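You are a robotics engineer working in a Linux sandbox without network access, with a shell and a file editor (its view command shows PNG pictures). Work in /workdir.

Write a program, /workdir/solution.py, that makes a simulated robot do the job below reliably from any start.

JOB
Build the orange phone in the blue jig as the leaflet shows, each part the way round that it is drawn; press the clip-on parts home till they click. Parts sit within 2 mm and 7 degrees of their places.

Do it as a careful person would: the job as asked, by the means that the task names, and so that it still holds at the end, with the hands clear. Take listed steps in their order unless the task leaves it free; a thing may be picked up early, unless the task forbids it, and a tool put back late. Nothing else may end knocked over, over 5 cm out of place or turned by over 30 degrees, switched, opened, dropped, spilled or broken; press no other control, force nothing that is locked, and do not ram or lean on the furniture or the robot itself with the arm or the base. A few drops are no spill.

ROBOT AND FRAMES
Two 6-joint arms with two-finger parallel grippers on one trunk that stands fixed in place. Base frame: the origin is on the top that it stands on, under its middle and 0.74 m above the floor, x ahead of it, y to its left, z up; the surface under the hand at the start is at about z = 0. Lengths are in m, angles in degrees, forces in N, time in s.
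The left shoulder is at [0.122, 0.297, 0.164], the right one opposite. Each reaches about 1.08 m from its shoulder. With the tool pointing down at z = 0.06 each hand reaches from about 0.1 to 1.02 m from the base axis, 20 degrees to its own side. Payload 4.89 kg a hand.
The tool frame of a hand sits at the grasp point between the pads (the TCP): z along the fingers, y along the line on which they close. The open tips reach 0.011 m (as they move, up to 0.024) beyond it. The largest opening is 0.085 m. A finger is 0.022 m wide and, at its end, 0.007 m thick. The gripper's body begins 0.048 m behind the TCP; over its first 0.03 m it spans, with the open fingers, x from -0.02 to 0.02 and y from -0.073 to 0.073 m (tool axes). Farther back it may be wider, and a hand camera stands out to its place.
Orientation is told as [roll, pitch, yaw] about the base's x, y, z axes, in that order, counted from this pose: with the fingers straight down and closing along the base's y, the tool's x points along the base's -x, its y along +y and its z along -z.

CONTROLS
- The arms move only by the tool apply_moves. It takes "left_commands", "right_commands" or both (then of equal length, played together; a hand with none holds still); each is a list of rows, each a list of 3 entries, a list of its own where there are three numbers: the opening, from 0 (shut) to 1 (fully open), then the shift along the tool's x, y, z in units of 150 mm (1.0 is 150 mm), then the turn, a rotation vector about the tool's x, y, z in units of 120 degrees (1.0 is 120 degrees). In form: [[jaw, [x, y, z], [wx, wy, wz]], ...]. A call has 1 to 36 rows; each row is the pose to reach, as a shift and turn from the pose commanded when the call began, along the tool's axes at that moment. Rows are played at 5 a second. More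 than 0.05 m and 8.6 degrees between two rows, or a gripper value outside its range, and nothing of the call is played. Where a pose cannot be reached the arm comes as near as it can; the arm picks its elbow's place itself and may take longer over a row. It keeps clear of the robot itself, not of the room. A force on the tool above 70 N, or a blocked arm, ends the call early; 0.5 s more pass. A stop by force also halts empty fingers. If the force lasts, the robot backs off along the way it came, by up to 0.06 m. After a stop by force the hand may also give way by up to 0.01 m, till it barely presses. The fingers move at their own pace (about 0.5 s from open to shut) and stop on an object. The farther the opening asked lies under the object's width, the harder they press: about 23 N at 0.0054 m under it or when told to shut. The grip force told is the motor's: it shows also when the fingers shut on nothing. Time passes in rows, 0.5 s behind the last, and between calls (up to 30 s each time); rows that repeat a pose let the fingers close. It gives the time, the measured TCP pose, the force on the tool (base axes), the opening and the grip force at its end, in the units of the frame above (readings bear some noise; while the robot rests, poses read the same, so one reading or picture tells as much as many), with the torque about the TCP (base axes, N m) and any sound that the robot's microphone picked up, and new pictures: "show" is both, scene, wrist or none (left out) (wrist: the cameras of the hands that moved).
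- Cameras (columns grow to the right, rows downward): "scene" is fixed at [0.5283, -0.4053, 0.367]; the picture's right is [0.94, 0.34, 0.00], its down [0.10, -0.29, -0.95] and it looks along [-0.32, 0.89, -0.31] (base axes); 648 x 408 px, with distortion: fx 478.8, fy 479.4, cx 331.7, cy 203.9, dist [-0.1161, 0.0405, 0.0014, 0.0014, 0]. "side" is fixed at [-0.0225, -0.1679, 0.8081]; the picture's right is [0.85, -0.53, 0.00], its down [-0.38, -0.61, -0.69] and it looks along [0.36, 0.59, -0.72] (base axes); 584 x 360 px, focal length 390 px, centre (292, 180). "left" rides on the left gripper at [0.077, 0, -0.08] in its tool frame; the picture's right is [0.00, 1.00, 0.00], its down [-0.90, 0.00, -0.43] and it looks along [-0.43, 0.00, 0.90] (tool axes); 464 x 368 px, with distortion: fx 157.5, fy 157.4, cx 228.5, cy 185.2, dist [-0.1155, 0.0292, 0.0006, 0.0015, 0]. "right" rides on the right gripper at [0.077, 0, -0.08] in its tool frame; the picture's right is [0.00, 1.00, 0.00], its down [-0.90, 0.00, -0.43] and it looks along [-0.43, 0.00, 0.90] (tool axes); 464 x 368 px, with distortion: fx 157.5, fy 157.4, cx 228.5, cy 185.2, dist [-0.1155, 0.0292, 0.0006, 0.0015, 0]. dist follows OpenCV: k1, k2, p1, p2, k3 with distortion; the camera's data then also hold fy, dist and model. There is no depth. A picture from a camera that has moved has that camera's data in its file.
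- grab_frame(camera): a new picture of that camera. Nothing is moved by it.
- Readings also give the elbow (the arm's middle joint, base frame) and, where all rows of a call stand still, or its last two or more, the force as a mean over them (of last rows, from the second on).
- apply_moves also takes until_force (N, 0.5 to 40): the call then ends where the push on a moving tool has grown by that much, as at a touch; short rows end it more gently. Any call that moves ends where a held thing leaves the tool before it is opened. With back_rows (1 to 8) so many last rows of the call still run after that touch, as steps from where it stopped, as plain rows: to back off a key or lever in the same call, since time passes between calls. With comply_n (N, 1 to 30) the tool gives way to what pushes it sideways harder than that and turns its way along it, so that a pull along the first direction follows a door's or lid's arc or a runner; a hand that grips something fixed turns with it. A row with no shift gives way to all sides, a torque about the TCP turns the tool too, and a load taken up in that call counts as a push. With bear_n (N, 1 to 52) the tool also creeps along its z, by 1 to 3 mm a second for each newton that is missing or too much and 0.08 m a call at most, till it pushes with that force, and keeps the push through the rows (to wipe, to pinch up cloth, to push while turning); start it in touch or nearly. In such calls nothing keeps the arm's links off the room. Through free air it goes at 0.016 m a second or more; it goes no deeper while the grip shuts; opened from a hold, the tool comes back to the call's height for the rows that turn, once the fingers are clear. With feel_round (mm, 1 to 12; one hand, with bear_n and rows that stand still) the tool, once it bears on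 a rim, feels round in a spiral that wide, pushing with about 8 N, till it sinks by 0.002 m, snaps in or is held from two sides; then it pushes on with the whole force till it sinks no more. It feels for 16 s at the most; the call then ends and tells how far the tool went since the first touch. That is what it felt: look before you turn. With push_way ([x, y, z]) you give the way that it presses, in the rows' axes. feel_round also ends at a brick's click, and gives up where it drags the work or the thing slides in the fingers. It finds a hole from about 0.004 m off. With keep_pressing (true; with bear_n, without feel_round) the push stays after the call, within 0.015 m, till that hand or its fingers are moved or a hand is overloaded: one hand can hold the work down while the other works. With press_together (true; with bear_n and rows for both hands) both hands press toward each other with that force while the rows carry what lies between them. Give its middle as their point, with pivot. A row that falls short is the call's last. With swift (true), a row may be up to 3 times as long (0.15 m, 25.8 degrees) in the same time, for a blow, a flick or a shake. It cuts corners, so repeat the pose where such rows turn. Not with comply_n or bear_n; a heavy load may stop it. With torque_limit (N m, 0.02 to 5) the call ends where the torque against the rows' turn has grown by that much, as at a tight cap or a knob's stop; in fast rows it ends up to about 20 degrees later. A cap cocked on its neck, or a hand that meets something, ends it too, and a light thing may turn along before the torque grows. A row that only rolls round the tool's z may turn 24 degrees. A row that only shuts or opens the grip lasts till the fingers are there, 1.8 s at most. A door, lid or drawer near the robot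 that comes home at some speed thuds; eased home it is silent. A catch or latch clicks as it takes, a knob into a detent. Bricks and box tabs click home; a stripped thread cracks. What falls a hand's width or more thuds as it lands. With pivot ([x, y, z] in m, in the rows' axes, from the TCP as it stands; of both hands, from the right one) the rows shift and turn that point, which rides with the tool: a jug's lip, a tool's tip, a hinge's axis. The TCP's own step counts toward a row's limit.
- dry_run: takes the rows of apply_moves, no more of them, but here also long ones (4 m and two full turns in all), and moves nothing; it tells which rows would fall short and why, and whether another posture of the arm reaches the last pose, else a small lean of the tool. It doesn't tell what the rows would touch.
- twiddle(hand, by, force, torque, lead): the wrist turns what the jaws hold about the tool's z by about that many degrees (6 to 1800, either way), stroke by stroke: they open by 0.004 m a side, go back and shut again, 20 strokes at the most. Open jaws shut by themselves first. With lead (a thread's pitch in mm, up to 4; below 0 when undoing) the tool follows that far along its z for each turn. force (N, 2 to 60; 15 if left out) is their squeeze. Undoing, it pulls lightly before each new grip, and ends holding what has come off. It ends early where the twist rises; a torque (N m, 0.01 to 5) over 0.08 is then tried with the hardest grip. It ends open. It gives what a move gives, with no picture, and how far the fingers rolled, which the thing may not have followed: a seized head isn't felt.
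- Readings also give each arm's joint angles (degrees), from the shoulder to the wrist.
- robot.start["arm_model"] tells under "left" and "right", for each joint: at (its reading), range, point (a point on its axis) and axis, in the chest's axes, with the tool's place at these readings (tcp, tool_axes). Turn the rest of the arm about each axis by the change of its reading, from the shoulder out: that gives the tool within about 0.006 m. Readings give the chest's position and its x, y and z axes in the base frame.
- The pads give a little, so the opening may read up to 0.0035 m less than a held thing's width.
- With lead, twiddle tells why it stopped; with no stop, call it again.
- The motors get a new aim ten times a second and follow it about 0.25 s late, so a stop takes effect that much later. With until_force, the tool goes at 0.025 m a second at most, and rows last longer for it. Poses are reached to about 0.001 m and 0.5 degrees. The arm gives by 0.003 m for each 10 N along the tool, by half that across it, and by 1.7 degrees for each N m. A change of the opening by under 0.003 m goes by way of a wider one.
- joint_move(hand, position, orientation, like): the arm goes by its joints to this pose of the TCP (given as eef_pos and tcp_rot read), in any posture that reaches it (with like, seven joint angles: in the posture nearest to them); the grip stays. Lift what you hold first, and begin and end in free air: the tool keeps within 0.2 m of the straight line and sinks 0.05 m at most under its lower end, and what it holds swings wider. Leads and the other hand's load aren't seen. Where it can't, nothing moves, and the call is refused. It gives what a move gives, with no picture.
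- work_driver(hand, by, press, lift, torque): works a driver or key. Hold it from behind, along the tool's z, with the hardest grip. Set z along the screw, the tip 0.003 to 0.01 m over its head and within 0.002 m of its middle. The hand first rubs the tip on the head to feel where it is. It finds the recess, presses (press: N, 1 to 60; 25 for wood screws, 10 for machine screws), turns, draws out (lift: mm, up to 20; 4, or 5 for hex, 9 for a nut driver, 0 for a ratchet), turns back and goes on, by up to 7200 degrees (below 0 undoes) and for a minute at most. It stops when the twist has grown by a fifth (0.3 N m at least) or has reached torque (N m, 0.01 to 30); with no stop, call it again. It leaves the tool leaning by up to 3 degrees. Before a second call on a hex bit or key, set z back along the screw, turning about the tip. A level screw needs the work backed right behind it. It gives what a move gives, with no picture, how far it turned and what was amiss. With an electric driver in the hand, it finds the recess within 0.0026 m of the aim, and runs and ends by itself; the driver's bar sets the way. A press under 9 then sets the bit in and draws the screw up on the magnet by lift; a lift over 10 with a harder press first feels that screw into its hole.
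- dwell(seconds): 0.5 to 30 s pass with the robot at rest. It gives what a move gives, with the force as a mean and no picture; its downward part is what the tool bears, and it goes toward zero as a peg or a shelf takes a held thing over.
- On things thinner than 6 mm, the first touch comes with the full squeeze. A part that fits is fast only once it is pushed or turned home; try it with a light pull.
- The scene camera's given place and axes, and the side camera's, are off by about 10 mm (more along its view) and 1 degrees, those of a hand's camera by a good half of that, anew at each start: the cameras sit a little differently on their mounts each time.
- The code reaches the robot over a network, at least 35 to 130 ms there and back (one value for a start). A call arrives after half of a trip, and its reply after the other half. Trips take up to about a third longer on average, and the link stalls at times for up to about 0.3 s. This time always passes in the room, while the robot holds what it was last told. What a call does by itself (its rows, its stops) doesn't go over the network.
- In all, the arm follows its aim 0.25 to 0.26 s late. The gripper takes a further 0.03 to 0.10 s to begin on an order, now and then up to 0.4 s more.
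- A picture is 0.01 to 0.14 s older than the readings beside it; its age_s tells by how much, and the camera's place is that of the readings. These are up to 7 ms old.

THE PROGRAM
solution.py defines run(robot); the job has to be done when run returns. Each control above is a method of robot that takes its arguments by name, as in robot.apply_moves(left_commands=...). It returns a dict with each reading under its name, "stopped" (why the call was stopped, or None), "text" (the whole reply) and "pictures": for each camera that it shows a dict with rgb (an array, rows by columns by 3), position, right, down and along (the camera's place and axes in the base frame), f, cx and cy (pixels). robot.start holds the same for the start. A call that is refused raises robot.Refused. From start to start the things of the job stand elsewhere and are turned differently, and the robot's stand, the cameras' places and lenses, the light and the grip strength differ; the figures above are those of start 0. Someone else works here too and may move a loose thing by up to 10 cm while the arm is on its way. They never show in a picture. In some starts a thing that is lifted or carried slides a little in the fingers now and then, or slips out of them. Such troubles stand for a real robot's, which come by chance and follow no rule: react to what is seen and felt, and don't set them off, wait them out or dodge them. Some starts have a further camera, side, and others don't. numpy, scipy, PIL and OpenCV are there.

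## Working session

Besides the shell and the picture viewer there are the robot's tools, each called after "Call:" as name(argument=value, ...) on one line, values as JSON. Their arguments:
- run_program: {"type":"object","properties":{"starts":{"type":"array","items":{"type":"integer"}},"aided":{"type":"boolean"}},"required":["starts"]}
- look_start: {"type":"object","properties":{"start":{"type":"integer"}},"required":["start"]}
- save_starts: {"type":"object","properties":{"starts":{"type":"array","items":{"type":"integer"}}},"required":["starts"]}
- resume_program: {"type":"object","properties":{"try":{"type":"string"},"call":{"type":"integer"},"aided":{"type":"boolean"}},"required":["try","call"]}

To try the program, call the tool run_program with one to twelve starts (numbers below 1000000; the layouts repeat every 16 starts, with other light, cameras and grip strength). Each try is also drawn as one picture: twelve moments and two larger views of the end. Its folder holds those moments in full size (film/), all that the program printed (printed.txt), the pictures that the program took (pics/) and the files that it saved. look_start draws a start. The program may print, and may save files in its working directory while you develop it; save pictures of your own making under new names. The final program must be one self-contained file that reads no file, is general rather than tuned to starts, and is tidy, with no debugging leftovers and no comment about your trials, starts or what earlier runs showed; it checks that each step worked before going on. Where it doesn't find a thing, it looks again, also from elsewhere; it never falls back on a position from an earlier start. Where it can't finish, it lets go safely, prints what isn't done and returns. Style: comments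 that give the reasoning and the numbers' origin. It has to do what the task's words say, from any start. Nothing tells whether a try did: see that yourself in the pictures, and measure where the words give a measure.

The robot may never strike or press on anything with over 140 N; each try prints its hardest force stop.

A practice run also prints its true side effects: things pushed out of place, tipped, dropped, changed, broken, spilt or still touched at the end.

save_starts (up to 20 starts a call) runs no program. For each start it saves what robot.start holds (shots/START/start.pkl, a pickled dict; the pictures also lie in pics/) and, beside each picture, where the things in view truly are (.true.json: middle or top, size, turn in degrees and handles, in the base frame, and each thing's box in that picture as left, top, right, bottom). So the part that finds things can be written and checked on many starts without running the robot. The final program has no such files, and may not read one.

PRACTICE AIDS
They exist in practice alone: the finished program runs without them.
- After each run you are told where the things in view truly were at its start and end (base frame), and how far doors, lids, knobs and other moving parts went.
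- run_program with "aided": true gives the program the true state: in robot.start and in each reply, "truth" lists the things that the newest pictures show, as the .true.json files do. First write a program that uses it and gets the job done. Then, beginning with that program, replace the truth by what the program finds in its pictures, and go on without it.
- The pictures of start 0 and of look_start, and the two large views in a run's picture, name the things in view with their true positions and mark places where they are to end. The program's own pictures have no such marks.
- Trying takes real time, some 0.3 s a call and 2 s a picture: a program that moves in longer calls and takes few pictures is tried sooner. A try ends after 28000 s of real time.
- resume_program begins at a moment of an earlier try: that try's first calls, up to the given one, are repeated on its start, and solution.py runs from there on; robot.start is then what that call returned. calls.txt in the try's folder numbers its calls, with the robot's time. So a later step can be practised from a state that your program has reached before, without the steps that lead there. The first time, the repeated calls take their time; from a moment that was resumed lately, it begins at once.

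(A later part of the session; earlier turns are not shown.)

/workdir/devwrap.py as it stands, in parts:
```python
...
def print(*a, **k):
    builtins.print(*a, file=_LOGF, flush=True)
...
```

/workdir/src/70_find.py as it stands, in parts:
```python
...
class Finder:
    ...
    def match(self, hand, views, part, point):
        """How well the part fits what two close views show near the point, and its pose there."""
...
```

Call:
run_program(starts=[16,18,20,21,23,29,30,31,19,26], aided=true)

```text
start 16: the program ran to its end; ended at 1530 s after 940 calls; force stops 0; side effects: none; picture: runs/027_start16/film.png
truly, at the start (base frame, m): phone frame middle [0.224, 0.846, 0.017], turned -97.0 degrees; earpiece middle [0.159, 0.139, 0.016], turned -126.0 degrees; selfie camera middle [0.26, 0.067, 0.016], turned -126.0 degrees; headphone jack middle [0.108, 0.175, 0.016], turned -126.0 degrees; loudspeaker middle [0.144, 0.225, 0.016], turned -121.0 degrees; vibration motor middle [0.245, 0.154, 0.015], turned -124.0 degrees; green main board middle [0.207, 0.72, 0.015], turned -96.0 degrees; blue port board middle [0.295, 0.663, 0.015], turned -102.0 degrees; teal battery middle [0.323, 0.871, 0.016], turned -94.0 degrees; fingerprint reader middle [0.21, 0.103, 0.015], turned -128.0 degrees; main camera middle [0.18, 0.276, 0.016], turned -127.0 degrees; wide camera middle [0.332, 0.169, 0.016], turned -124.0 degrees; square shield middle [0.231, 0.24, 0.015], turned -128.0 degrees; copper shield middle [0.296, 0.118, 0.015], turned -129.0 degrees; card reader middle [0.614, 0.176, 0.002], turned 17.0 degrees; orange link strip middle [0.392, 0.675, 0.013], turned -95.0 degrees
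truly, at the end (base frame, m): phone frame middle [0.33, 0.435, 0.02], turned -90.0 degrees; earpiece middle [0.33, 0.493, 0.022], turned -90.0 degrees; selfie camera middle [0.348, 0.493, 0.022], turned -90.0 degrees; headphone jack middle [0.313, 0.492, 0.022], turned -90.0 degrees; loudspeaker middle [0.347, 0.381, 0.022], turned -90.0 degrees; green main board middle [0.391, 0.446, 0.009], turned -75.0 degrees; blue port board middle [0.328, 0.381, 0.023], turned -89.0 degrees; teal battery middle [0.33, 0.418, 0.022], turned -90.0 degrees; fingerprint reader middle [0.21, 0.103, 0.015], turned -128.0 degrees; main camera middle [0.405, 0.46, 0.008], turned -75.0 degrees; wide camera middle [0.424, 0.414, 0.003], turned 5.0 degrees; square shield middle [0.4, 0.44, 0.008], turned -75.0 degrees; copper shield middle [0.315, 0.472, 0.022], turned -90.0 degrees; orange link strip middle [0.32, 0.418, 0.025], turned -90.0 degrees; large bracket middle [0.155, 0.43, 0.005], turned -165.0 degrees; small bracket middle [0.172, 0.496, 0.005], turned -62.0 degrees
NOT DONE ['card reader', 'copper shield', 'large bracket']

start 18: the program ran to its end; ended at 1435 s after 959 calls; force stops 0; side effects: none; picture: runs/027_start18/film.png
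truly, at the start (base frame, m): phone frame middle [0.168, 0.226, 0.017], turned -82.0 degrees; earpiece middle [0.183, -0.318, 0.016], turned -96.0 degrees; selfie camera middle [0.306, -0.327, 0.016], turned -95.0 degrees; headphone jack middle [0.121, -0.313, 0.016], turned -95.0 degrees; loudspeaker middle [0.126, -0.251, 0.016], turned -90.0 degrees; green main board middle [0.185, 0.1, 0.015], turned -81.0 degrees; blue port board middle [0.286, 0.069, 0.015], turned -86.0 degrees; teal battery middle [0.256, 0.277, 0.016], turned -78.0 degrees; fingerprint reader middle [0.245, -0.322, 0.015], turned -97.0 degrees; main camera middle [0.13, -0.189, 0.016], turned -96.0 degrees; square shield middle [0.192, -0.194, 0.015], turned -97.0 degrees; copper shield middle [0.311, -0.265, 0.015], turned -98.0 degrees; card reader middle [0.437, -0.356, 0.002], turned -113.0 degrees; orange link strip middle [0.376, 0.107, 0.013], turned -79.0 degrees; large bracket middle [0.554, 0.2, 0.005], turned 109.0 degrees; small bracket middle [0.434, -0.096, 0.005], turned 153.0 degrees
truly, at the end (base frame, m): phone frame middle [0.33, -0.065, 0.02], turned -90.0 degrees; earpiece middle [0.331, -0.007, 0.022], turned -90.0 degrees; selfie camera middle [0.348, -0.007, 0.022], turned -90.0 degrees; headphone jack middle [0.313, -0.008, 0.022], turned -90.0 degrees; loudspeaker middle [0.347, -0.119, 0.022], turned -90.0 degrees; green main board middle [0.331, -0.036, 0.023], turned -90.0 degrees; blue port board middle [0.327, -0.12, 0.023], turned -91.0 degrees; teal battery middle [0.33, -0.082, 0.022], turned -90.0 degrees; fingerprint reader middle [0.33, -0.045, 0.031], turned -103.0 degrees; main camera middle [0.347, -0.025, 0.025], turned -90.0 degrees; square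 shield middle [0.337, -0.044, 0.024], turned -90.0 degrees; copper shield middle [0.315, -0.028, 0.024], turned -89.0 degrees; card reader middle [0.321, -0.044, 0.024], turned -89.0 degrees; orange link strip middle [0.32, -0.082, 0.025], turned -89.0 degrees; large bracket middle [0.33, -0.036, 0.025], turned -90.0 degrees; small bracket middle [0.33, -0.119, 0.024], turned 90.0 degrees
NOT DONE []

start 20: the program ran to its end; ended at 263 s after 122 calls; force stops 0; side effects: none; picture: runs/027_start20/film.png
truly, at the start (base frame, m): phone frame middle [0.218, 0.454, 0.017], turned -91.0 degrees; earpiece middle [0.176, -0.201, 0.016], turned -93.0 degrees; selfie camera middle [0.3, -0.205, 0.016], turned -93.0 degrees; loudspeaker middle [0.117, -0.136, 0.016], turned -88.0 degrees; vibration motor middle [0.241, -0.141, 0.015], turned -91.0 degrees; green main board middle [0.215, 0.327, 0.015], turned -90.0 degrees; blue port board middle [0.309, 0.28, 0.015], turned -95.0 degrees; teal battery middle [0.313, 0.49, 0.016], turned -87.0 degrees; fingerprint reader middle [0.238, -0.203, 0.015], turned -95.0 degrees; main camera middle [0.119, -0.074, 0.016], turned -94.0 degrees; wide camera middle [0.305, -0.082, 0.016], turned -91.0 degrees; square shield middle [0.181, -0.077, 0.015], turned -95.0 degrees; copper shield middle [0.303, -0.143, 0.015], turned -96.0 degrees; card reader middle [0.133, 0.19, 0.002], turned 38.0 degrees; orange link strip middle [0.404, 0.303, 0.013], turned -89.0 degrees; large bracket middle [0.062, 0.267, 0.005], turned 118.0 degrees
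truly, at the end (base frame, m): phone frame middle [0.218, 0.454, 0.017], turned -91.0 degrees; earpiece middle [0.176, -0.201, 0.016], turned -93.0 degrees; selfie camera middle [0.3, -0.205, 0.016], turned -93.0 degrees; loudspeaker middle [0.117, -0.136, 0.016], turned -88.0 degrees; vibration motor middle [0.241, -0.141, 0.015], turned -91.0 degrees; green main board middle [0.215, 0.327, 0.015], turned -90.0 degrees; blue port board middle [0.309, 0.28, 0.015], turned -95.0 degrees; teal battery middle [0.313, 0.49, 0.016], turned -87.0 degrees; fingerprint reader middle [0.238, -0.203, 0.015], turned -95.0 degrees; main camera middle [0.119, -0.074, 0.016], turned -94.0 degrees; wide camera middle [0.305, -0.082, 0.016], turned -91.0 degrees; square shield middle [0.181, -0.077, 0.015], turned -95.0 degrees; copper shield middle [0.303, -0.143, 0.015], turned -96.0 degrees; card reader middle [0.133, 0.19, 0.002], turned 38.0 degrees; orange link strip middle [0.404, 0.303, 0.013], turned -89.0 degrees; large bracket middle [0.062, 0.267, 0.005], turned 118.0 degrees
NOT DONE ['phone frame']

start 21: the program ran to its end; ended at 291 s after 139 calls; force stops 0; side effects: none; picture: runs/027_start21/film.png
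truly, at the start (base frame, m): phone frame middle [0.213, 0.458, 0.017], turned -90.0 degrees; earpiece middle [0.183, -0.193, 0.016], turned -93.0 degrees; selfie camera middle [0.307, -0.198, 0.016], turned -93.0 degrees; headphone jack middle [0.121, -0.191, 0.016], turned -93.0 degrees; loudspeaker middle [0.124, -0.129, 0.016], turned -88.0 degrees; vibration motor middle [0.247, -0.133, 0.015], turned -91.0 degrees; green main board middle [0.213, 0.331, 0.015], turned -89.0 degrees; blue port board middle [0.308, 0.286, 0.015], turned -94.0 degrees; teal battery middle [0.308, 0.496, 0.016], turned -86.0 degrees; fingerprint reader middle [0.245, -0.195, 0.015], turned -95.0 degrees; main camera middle [0.126, -0.067, 0.016], turned -94.0 degrees; wide camera middle [0.312, -0.074, 0.016], turned -91.0 degrees; square shield middle [0.188, -0.069, 0.015], turned -95.0 degrees; copper shield middle [0.309, -0.136, 0.015], turned -96.0 degrees; orange link strip middle [0.403, 0.311, 0.013], turned -87.0 degrees; large bracket middle [0.405, 0.583, 0.005], turned 99.0 degrees
truly, at the end (base frame, m): phone frame middle [0.213, 0.458, 0.017], turned -90.0 degrees; earpiece middle [0.183, -0.193, 0.016], turned -93.0 degrees; selfie camera middle [0.307, -0.198, 0.016], turned -93.0 degrees; headphone jack middle [0.121, -0.191, 0.016], turned -93.0 degrees; loudspeaker middle [0.124, -0.129, 0.016], turned -88.0 degrees; vibration motor middle [0.247, -0.133, 0.015], turned -91.0 degrees; green main board middle [0.213, 0.331, 0.015], turned -89.0 degrees; blue port board middle [0.308, 0.286, 0.015], turned -94.0 degrees; teal battery middle [0.308, 0.496, 0.016], turned -86.0 degrees; fingerprint reader middle [0.245, -0.195, 0.015], turned -95.0 degrees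; main camera middle [0.126, -0.067, 0.016], turned -94.0 degrees; wide camera middle [0.312, -0.074, 0.016], turned -91.0 degrees; square shield middle [0.188, -0.069, 0.015], turned -95.0 degrees; copper shield middle [0.309, -0.136, 0.015], turned -96.0 degrees; orange link strip middle [0.403, 0.311, 0.013], turned -87.0 degrees; large bracket middle [0.405, 0.583, 0.005], turned 99.0 degrees
NOT DONE ['phone frame']

start 23: the program ran to its end; ended at 997 s after 595 calls; force stops 0; side effects: none; picture: runs/027_start23/film.png
truly, at the start (base frame, m): phone frame middle [0.179, 0.671, 0.017], turned -73.0 degrees; earpiece middle [0.221, 0.038, 0.016], turned -76.0 degrees; selfie camera middle [0.341, 0.07, 0.016], turned -76.0 degrees; headphone jack middle [0.161, 0.022, 0.016], turned -76.0 degrees; loudspeaker middle [0.145, 0.082, 0.016], turned -71.0 degrees; vibration motor middle [0.265, 0.114, 0.015], turned -74.0 degrees; green main board middle [0.215, 0.549, 0.015], turned -72.0 degrees; blue port board middle [0.319, 0.533, 0.015], turned -78.0 degrees; teal battery middle [0.26, 0.734, 0.016], turned -70.0 degrees; fingerprint reader middle [0.281, 0.054, 0.015], turned -77.0 degrees; main camera middle [0.129, 0.142, 0.016], turned -76.0 degrees; wide camera middle [0.309, 0.19, 0.016], turned -74.0 degrees; square shield middle [0.189, 0.158, 0.015], turned -78.0 degrees; copper shield middle [0.325, 0.13, 0.015], turned -79.0 degrees; card reader middle [0.144, 0.292, 0.002], turned -38.0 degrees; orange link strip middle [0.403, 0.583, 0.013], turned -71.0 degrees
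truly, at the end (base frame, m): phone frame middle [0.33, 0.335, 0.02], turned -90.0 degrees; earpiece middle [0.33, 0.394, 0.022], turned -90.0 degrees; selfie camera middle [0.347, 0.393, 0.022], turned -90.0 degrees; headphone jack middle [0.314, 0.393, 0.022], turned -90.0 degrees; loudspeaker middle [0.347, 0.281, 0.022], turned -90.0 degrees; vibration motor middle [0.311, 0.281, 0.022], turned -76.0 degrees; green main board middle [0.325, 0.365, 0.024], turned -95.0 degrees; blue port board middle [0.327, 0.281, 0.023], turned -91.0 degrees; teal battery middle [0.26, 0.734, 0.016], turned -70.0 degrees; fingerprint reader middle [0.281, 0.054, 0.015], turned -77.0 degrees; main camera middle [0.343, 0.374, 0.027], turned -92.0 degrees; wide camera middle [0.326, 0.376, 0.027], turned -94.0 degrees; square shield middle [0.189, 0.158, 0.015], turned -78.0 degrees; copper shield middle [0.325, 0.13, 0.015], turned -79.0 degrees; card reader middle [0.144, 0.292, 0.002], turned -38.0 degrees; orange link strip middle [0.403, 0.583, 0.013], turned -71.0 degrees
NOT DONE ['main board', 'wide camera', 'main camera']

start 29: the program crashed; ended at 115 s after 70 calls; force stops 0; side effects: none; picture: runs/027_start29/film.png
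truly, at the start (base frame, m): phone frame middle [0.225, 0.588, 0.017], turned -99.0 degrees; earpiece middle [0.193, -0.113, 0.016], turned -80.0 degrees; selfie camera middle [0.314, -0.09, 0.016], turned -80.0 degrees; headphone jack middle [0.132, -0.125, 0.016], turned -80.0 degrees; loudspeaker middle [0.12, -0.064, 0.016], turned -75.0 degrees; vibration motor middle [0.242, -0.041, 0.015], turned -78.0 degrees; green main board middle [0.204, 0.462, 0.015], turned -98.0 degrees; blue port board middle [0.29, 0.402, 0.015], turned -103.0 degrees; teal battery middle [0.325, 0.61, 0.016], turned -96.0 degrees; fingerprint reader middle [0.254, -0.102, 0.015], turned -82.0 degrees; main camera middle [0.108, -0.003, 0.016], turned -81.0 degrees; wide camera middle [0.291, 0.032, 0.016], turned -78.0 degrees; square shield middle [0.169, 0.008, 0.015], turned -82.0 degrees; copper shield middle [0.303, -0.029, 0.015], turned -83.0 degrees; card reader middle [0.483, 0.129, 0.002], turned 164.0 degrees; orange link strip middle [0.388, 0.411, 0.013], turned -97.0 degrees
truly, at the end (base frame, m): phone frame middle [0.225, 0.588, 0.017], turned -99.0 degrees; earpiece middle [0.193, -0.113, 0.016], turned -80.0 degrees; selfie camera middle [0.314, -0.09, 0.016], turned -80.0 degrees; headphone jack middle [0.132, -0.125, 0.016], turned -80.0 degrees; loudspeaker middle [0.12, -0.064, 0.016], turned -75.0 degrees; vibration motor middle [0.242, -0.041, 0.015], turned -78.0 degrees; green main board middle [0.204, 0.462, 0.015], turned -98.0 degrees; blue port board middle [0.29, 0.402, 0.015], turned -103.0 degrees; teal battery middle [0.325, 0.61, 0.016], turned -96.0 degrees; fingerprint reader middle [0.254, -0.102, 0.015], turned -82.0 degrees; main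 camera middle [0.108, -0.003, 0.016], turned -81.0 degrees; wide camera middle [0.291, 0.032, 0.016], turned -78.0 degrees; square shield middle [0.169, 0.008, 0.015], turned -82.0 degrees; copper shield middle [0.303, -0.029, 0.015], turned -83.0 degrees; card reader middle [0.483, 0.129, 0.002], turned 164.0 degrees; orange link strip middle [0.388, 0.411, 0.013], turned -97.0 degrees
Traceback (most recent call last):
  File "solution.py", line 1701, in run
    rig = Rig(Counting(robot)); finder = Finder(rig); TAG[0] = 'survey'; finder.start(); b = Builder(rig, finder); checkpoint('jig', b)
                                                                         ~~~~~~~~~~~~^^
  File "solution.py", line 1291, in start
    raise Trouble("the jig is not to be seen")
<run_path>.Trouble: the jig is not to be seen

start 30: the program ran to its end; ended at 834 s after 512 calls; force stops 0; side effects: none; picture: runs/027_start30/film.png
truly, at the start (base frame, m): phone frame middle [0.129, 0.715, 0.017], turned -86.0 degrees; earpiece middle [0.251, 0.013, 0.016], turned -68.0 degrees; selfie camera middle [0.364, 0.062, 0.016], turned -68.0 degrees; headphone jack middle [0.194, -0.012, 0.016], turned -68.0 degrees; loudspeaker middle [0.169, 0.045, 0.016], turned -63.0 degrees; vibration motor middle [0.283, 0.094, 0.015], turned -66.0 degrees; green main board middle [0.137, 0.588, 0.015], turned -85.0 degrees; blue port board middle [0.235, 0.55, 0.015], turned -90.0 degrees; teal battery middle [0.221, 0.759, 0.016], turned -82.0 degrees; fingerprint reader middle [0.307, 0.037, 0.015], turned -69.0 degrees; main camera middle [0.145, 0.102, 0.016], turned -68.0 degrees; wide camera middle [0.315, 0.176, 0.016], turned -65.0 degrees; square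 shield middle [0.202, 0.127, 0.015], turned -70.0 degrees; copper shield middle [0.34, 0.119, 0.015], turned -70.0 degrees; card reader middle [0.251, 0.531, 0.008], turned -42.0 degrees; orange link strip middle [0.328, 0.581, 0.013], turned -83.0 degrees
truly, at the end (base frame, m): phone frame middle [0.33, 0.335, 0.02], turned -90.0 degrees; earpiece middle [0.33, 0.394, 0.022], turned -90.0 degrees; selfie camera middle [0.348, 0.394, 0.022], turned -90.0 degrees; headphone jack middle [0.313, 0.393, 0.022], turned -90.0 degrees; loudspeaker middle [0.363, 0.279, 0.031], turned 168.0 degrees; vibration motor middle [0.313, 0.28, 0.033], turned 173.0 degrees; green main board middle [0.33, 0.365, 0.023], turned -90.0 degrees; blue port board middle [0.328, 0.28, 0.032], turned -91.0 degrees; teal battery middle [0.221, 0.759, 0.016], turned -82.0 degrees; fingerprint reader middle [0.293, 0.058, 0.002], turned 150.0 degrees; main camera middle [0.081, 0.142, 0.007], turned -13.0 degrees; wide camera middle [0.317, 0.204, 0.026], turned 89.0 degrees; square shield middle [0.229, 0.223, 0.032], turned -88.0 degrees; copper shield middle [0.318, 0.187, 0.02], turned 138.0 degrees; orange link strip middle [0.328, 0.581, 0.013], turned -83.0 degrees; large bracket middle [0.226, 0.357, 0.005], turned -11.0 degrees
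NOT DONE ['vibration motor', 'loudspeaker', 'port board']

start 31: the program ran to its end; ended at 1614 s after 999 calls; force stops 0; side effects: none; picture: runs/027_start31/film.png
truly, at the start (base frame, m): phone frame middle [0.239, 0.246, 0.017], turned -84.0 degrees; earpiece middle [0.291, -0.425, 0.016], turned -67.0 degrees; selfie camera middle [0.403, -0.373, 0.016], turned -66.0 degrees; headphone jack middle [0.234, -0.451, 0.016], turned -66.0 degrees; loudspeaker middle [0.208, -0.394, 0.016], turned -61.0 degrees; vibration motor middle [0.321, -0.343, 0.015], turned -64.0 degrees; green main board middle [0.251, 0.119, 0.015], turned -83.0 degrees; blue port board middle [0.35, 0.084, 0.015], turned -88.0 degrees; teal battery middle [0.33, 0.293, 0.016], turned -81.0 degrees; fingerprint reader middle [0.347, -0.399, 0.015], turned -68.0 degrees; main camera middle [0.183, -0.338, 0.016], turned -67.0 degrees; wide camera middle [0.352, -0.261, 0.016], turned -64.0 degrees; square shield middle [0.239, -0.312, 0.015], turned -68.0 degrees; copper shield middle [0.378, -0.317, 0.015], turned -69.0 degrees; orange link strip middle [0.442, 0.118, 0.013], turned -82.0 degrees; large bracket middle [0.264, -0.1, 0.01], turned 165.0 degrees
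truly, at the end (base frame, m): phone frame middle [0.33, -0.065, 0.02], turned -90.0 degrees; loudspeaker middle [0.347, -0.119, 0.022], turned -90.0 degrees; green main board middle [0.33, -0.036, 0.023], turned -90.0 degrees; blue port board middle [0.328, -0.119, 0.023], turned -90.0 degrees; teal battery middle [0.33, -0.082, 0.022], turned -90.0 degrees; fingerprint reader middle [0.33, -0.044, 0.031], turned -68.0 degrees; main camera middle [0.347, -0.025, 0.025], turned -90.0 degrees; square shield middle [0.337, -0.044, 0.024], turned -90.0 degrees; orange link strip middle [0.32, -0.082, 0.025], turned -88.0 degrees; large bracket middle [0.33, -0.036, 0.025], turned -90.0 degrees; small bracket middle [0.33, -0.119, 0.024], turned -90.0 degrees; orange back cover middle [0.33, -0.065, 0.026], turned -90.0 degrees; camera bezel middle [0.339, -0.025, 0.034], turned -90.0 degrees; wide parts board middle [0.34, 0.193, 0.007], turned -84.0 degrees; leaflet middle [0.613, -0.072, 0.133], turned -88.0 degrees; narrow parts board middle [0.293, -0.356, 0.007], turned -66.0 degrees
NOT DONE []

start 19: the program ran to its end; ended at 1656 s after 1063 calls; force stops 0; side effects: none; picture: runs/027_start19/film.png
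truly, at the start (base frame, m): phone frame middle [0.247, 0.308, 0.017], turned -101.0 degrees; earpiece middle [0.322, -0.4, 0.016], turned -69.0 degrees; selfie camera middle [0.437, -0.354, 0.016], turned -69.0 degrees; headphone jack middle [0.265, -0.423, 0.016], turned -69.0 degrees; loudspeaker middle [0.242, -0.366, 0.016], turned -64.0 degrees; vibration motor middle [0.357, -0.319, 0.015], turned -67.0 degrees; green main board middle [0.223, 0.183, 0.015], turned -99.0 degrees; blue port board middle [0.308, 0.121, 0.015], turned -105.0 degrees; teal battery middle [0.348, 0.327, 0.016], turned -97.0 degrees; fingerprint reader middle [0.38, -0.377, 0.015], turned -70.0 degrees; main camera middle [0.219, -0.308, 0.016], turned -69.0 degrees; wide camera middle [0.391, -0.239, 0.016], turned -67.0 degrees; square shield middle [0.276, -0.285, 0.015], turned -71.0 degrees; copper shield middle [0.414, -0.296, 0.015], turned -72.0 degrees; card reader middle [0.234, -0.43, 0.008], turned 129.0 degrees; orange link strip middle [0.406, 0.128, 0.013], turned -98.0 degrees
truly, at the end (base frame, m): phone frame middle [0.33, -0.065, 0.02], turned -90.0 degrees; earpiece middle [0.33, -0.007, 0.022], turned -90.0 degrees; selfie camera middle [0.347, -0.007, 0.022], turned -90.0 degrees; headphone jack middle [0.313, -0.008, 0.022], turned -90.0 degrees; loudspeaker middle [0.347, -0.119, 0.022], turned -90.0 degrees; vibration motor middle [0.311, -0.119, 0.022], turned -68.0 degrees; green main board middle [0.33, -0.035, 0.023], turned -90.0 degrees; blue port board middle [0.328, -0.119, 0.023], turned -89.0 degrees; teal battery middle [0.331, -0.082, 0.022], turned -90.0 degrees; fingerprint reader middle [0.33, -0.045, 0.031], turned -79.0 degrees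; main camera middle [0.347, -0.025, 0.025], turned -90.0 degrees; wide camera middle [0.368, -0.248, 0.009], turned -74.0 degrees; square shield middle [0.337, -0.043, 0.024], turned -91.0 degrees; copper shield middle [0.422, -0.279, 0.008], turned 169.0 degrees; orange link strip middle [0.32, -0.082, 0.025], turned -89.0 degrees; large bracket middle [0.33, -0.036, 0.025], turned -90.0 degrees
NOT DONE ['wide camera', 'copper shield']

start 26: the program ran to its end; ended at 1442 s after 970 calls; force stops 0; side effects: none; picture: runs/027_start26/film.png
truly, at the start (base frame, m): phone frame middle [0.268, 0.382, 0.017], turned -90.0 degrees; earpiece middle [0.184, -0.259, 0.016], turned -104.0 degrees; selfie camera middle [0.305, -0.286, 0.016], turned -104.0 degrees; headphone jack middle [0.123, -0.245, 0.016], turned -103.0 degrees; loudspeaker middle [0.137, -0.185, 0.016], turned -99.0 degrees; vibration motor middle [0.258, -0.212, 0.015], turned -101.0 degrees; green main board middle [0.268, 0.255, 0.015], turned -89.0 degrees; blue port board middle [0.363, 0.209, 0.015], turned -94.0 degrees; teal battery middle [0.364, 0.419, 0.016], turned -86.0 degrees; fingerprint reader middle [0.244, -0.272, 0.015], turned -105.0 degrees; main camera middle [0.15, -0.124, 0.016], turned -104.0 degrees; wide camera middle [0.332, -0.164, 0.016], turned -101.0 degrees; square shield middle [0.211, -0.138, 0.015], turned -105.0 degrees; copper shield middle [0.318, -0.225, 0.015], turned -106.0 degrees; card reader middle [0.327, 0.184, 0.008], turned -91.0 degrees; orange link strip middle [0.458, 0.234, 0.013], turned -88.0 degrees
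truly, at the end (base frame, m): phone frame middle [0.33, 0.035, 0.02], turned -90.0 degrees; green main board middle [0.33, 0.064, 0.023], turned -90.0 degrees; teal battery middle [0.33, 0.018, 0.022], turned -90.0 degrees; fingerprint reader middle [0.33, 0.055, 0.031], turned -102.0 degrees; orange link strip middle [0.32, 0.018, 0.025], turned -88.0 degrees; large bracket middle [0.33, 0.064, 0.025], turned -90.0 degrees; small bracket middle [0.33, -0.019, 0.024], turned -90.0 degrees; orange back cover middle [0.33, 0.035, 0.026], turned -90.0 degrees; camera bezel middle [0.339, 0.075, 0.034], turned -91.0 degrees; wide parts board middle [0.363, 0.319, 0.007], turned -90.0 degrees; leaflet middle [0.611, 0.016, 0.133], turned -90.0 degrees; narrow parts board middle [0.229, -0.206, 0.007], turned -103.0 degrees
NOT DONE []
```

```bash
cd /workdir
cat > v/troubles.py <<'E'
import sys,re
for run in sys.argv[1:]:
    print('#####',run); tag=''
    for l in open(f'/workdir/runs/{run}/log.txt'):
        l=l.rstrip()
        if l.startswith('=='): tag=l; continue
        if re.match(r'  (hit|seen|hover|floor|grip c|in hand|down|placed|press|jig ends|left touch|right touch|left mount|right mount|that is)|      T |   >> \d+ heard: snap$',l): continue
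        if 'the push on' in l or 'touch' in l: continue
        print(l[:210])
E
python3 v/troubles.py 027_start{20,21,29,16,19,23,30}
```

```text
##### 027_start20
   >> 88 right hand out of reach, approached as far as the arm can: row 1 (row 1: the arm would meet the robot's body; short by 0.011 m and 0.0 degrees)
  phone frame: the fingers met something beside it
   >> 96 right hand out of reach, approached as far as the arm can: row 3 (row 3: the arm would meet the robot's body; short by 0.003 m and 0.0 degrees)
   >> 98 right hand out of reach, approached as far as the arm can: row 1 (row 1: the arm would meet the robot's body; short by 0.011 m and 0.0 degrees)
  phone frame: the fingers met something beside it
   >> 107 right hand out of reach, approached as far as the arm can: row 3 (row 3: the arm would meet the robot's body; short by 0.003 m and 0.0 degrees)
   >> 109 right hand out of reach, approached as far as the arm can: row 1 (row 1: the arm would meet the robot's body; short by 0.012 m and 0.0 degrees)
  phone frame: the fingers met something beside it
   >> 119 right hand out of reach, approached as far as the arm can: row 3 (row 3: the arm would meet the robot's body; short by 0.005 m and 0.0 degrees)
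   >> 121 right hand out of reach, approached as far as the arm can: row 1 (row 1: the arm would meet the robot's body; short by 0.012 m and 0.0 degrees)
  phone frame: the fingers met something beside it
NOT DONE ['phone frame']
##### 027_start21
   >> 97 right hand out of reach, approached as far as the arm can: row 3 (row 3: the arm would meet the robot's body; short by 0.005 m and 0.0 degrees)
   >> 99 right hand out of reach, approached as far as the arm can: row 1 (row 1: the arm would meet the robot's body; short by 0.014 m and 0.0 degrees)
  phone frame: the fingers met something beside it
   >> 111 right hand out of reach, approached as far as the arm can: row 13 (row 13: the arm would meet the robot's body; short by 0.004 m and 0.0 degrees)
  phone frame: the right arm fell short of [0.213 0.463 0.046]
   >> 124 right hand out of reach, approached as far as the arm can: row 3 (row 3: the arm would meet the robot's body; short by 0.004 m and 0.0 degrees)
   >> 126 right hand out of reach, approached as far as the arm can: row 1 (row 1: the arm would meet the robot's body; short by 0.012 m and 0.0 degrees)
  phone frame: the fingers met something beside it
   >> 138 right hand out of reach, approached as far as the arm can: row 13 (row 13: the arm would meet the robot's body; short by 0.007 m and 0.0 degrees)
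  phone frame: the right arm fell short of [0.213 0.463 0.046]
NOT DONE ['phone frame']
##### 027_start29
##### 027_start16
   >> 520 left hand out of reach, approached as far as the arm can: row 4 (row 4: the arm would meet the robot's body; short by 0.005 m and 0.0 degrees)
   >> 602 heard: pop
  card reader: its top feels -6.7 mm off its height
  card reader: the fingers stand 0.0 mm apart instead of 7.9
  card reader: the fingers met something beside it
  card reader: the fingers met something beside it
  copper shield: its top feels -2.7 mm off its height
  copper shield: the fingers met something beside it
  copper shield: the fingers met something beside it
  copper shield: the fingers met something beside it
  link strip: the fingers stand 66.6 mm apart instead of 69.5
  large bracket: it does not show where it was seen
  large bracket: no hand can take it from there to its place
  large bracket: no hand can take it from there to its place
  large bracket: no hand can take it from there to its place
NOT DONE ['card reader', 'copper shield', 'large bracket']
##### 027_start19
  looking from elsewhere: no clear way for the left arm to [ 0.284 -0.459  0.08 ]
  looking from elsewhere: no clear way for the left arm to [0.272 0.441 0.087]
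  the wide camera is not to be found
  square shield: it does not show where it was seen
  square shield: the left hand met something -0 mm too early
  copper shield: no clear way for the left arm to [ 0.421 -0.286  0.08 ]
  copper shield: the fingers met something beside it
  copper shield: the fingers met something beside it
  copper shield: the fingers met something beside it
  large bracket: it does not show where it was seen
   >> 935 heard: pop
NOT DONE ['wide camera', 'copper shield']
##### 027_start23
  main board: the left arm cannot make way for the other
  main board: it lies 2.6 mm and 2 degrees off its place
   >> 419 stopped in row 1 (left hand): the held thing left the tool; the commanded pose is now the measured one
  main board: the fingers stand 34.4 mm apart instead of 38.6
  main board: the fingers met something beside it
  wide camera: it lies 2.0 mm and 1 degrees off its place
  wide camera: the fingers met something beside it
  wide camera: the left hand does not come to rest at [0.331 0.375 0.049]
  wide camera: the fingers met something beside it
  main camera: the left hand met something 2 mm too early
  main camera: the fingers met something beside it
  main camera: the fingers met something beside it
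  main camera: the fingers met something beside it
NOT DONE ['main board', 'wide camera', 'main camera']
##### 027_start30
  vibration motor: the right hand met something 5 mm too early
  vibration motor: the fingers stand 5.7 mm apart instead of 10.6
  vibration motor: the fingers stand 7.1 mm apart instead of 10.6
  vibration motor: the right hand met something 5 mm too early
  loudspeaker: the right hand met something 11 mm too early
  loudspeaker: the fingers met something beside it
  loudspeaker: the fingers met something beside it
  loudspeaker: the fingers stand 13.6 mm apart instead of 16.6
  port board: the left hand met something 8 mm too early
  port board: the fingers met something beside it
  port board: the fingers met something beside it
  port board: the fingers met something beside it
NOT DONE ['vibration motor', 'loudspeaker', 'port board']
```

```bash
cd /workdir; ls; wc -l src/*.py
```

```text
__pycache__
ba0.py
base.py
build.sh
dev.py
devwrap.py
e_grip.py
e_main.py
e_mech.py
e_survey.py
exp.py
fake.py
geo.py
jigs.pkl
leaf.py
leaf2.py
lib.py
models0.py
ortho0.py
pics
pos9.pkl
runs
shapefit.py
shots
solution.py
src
start0
truth_util.py
v
   70 src/00_head.py
  111 src/10_view.py
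   55 src/20_room.py
  205 src/30_fit.py
  136 src/35_parts.py
   83 src/38_search.py
  212 src/40_kin.py
  231 src/50_rig.py
   87 src/60_grips.py
  196 src/70_find.py
  236 src/80_work.py
 1622 total
```

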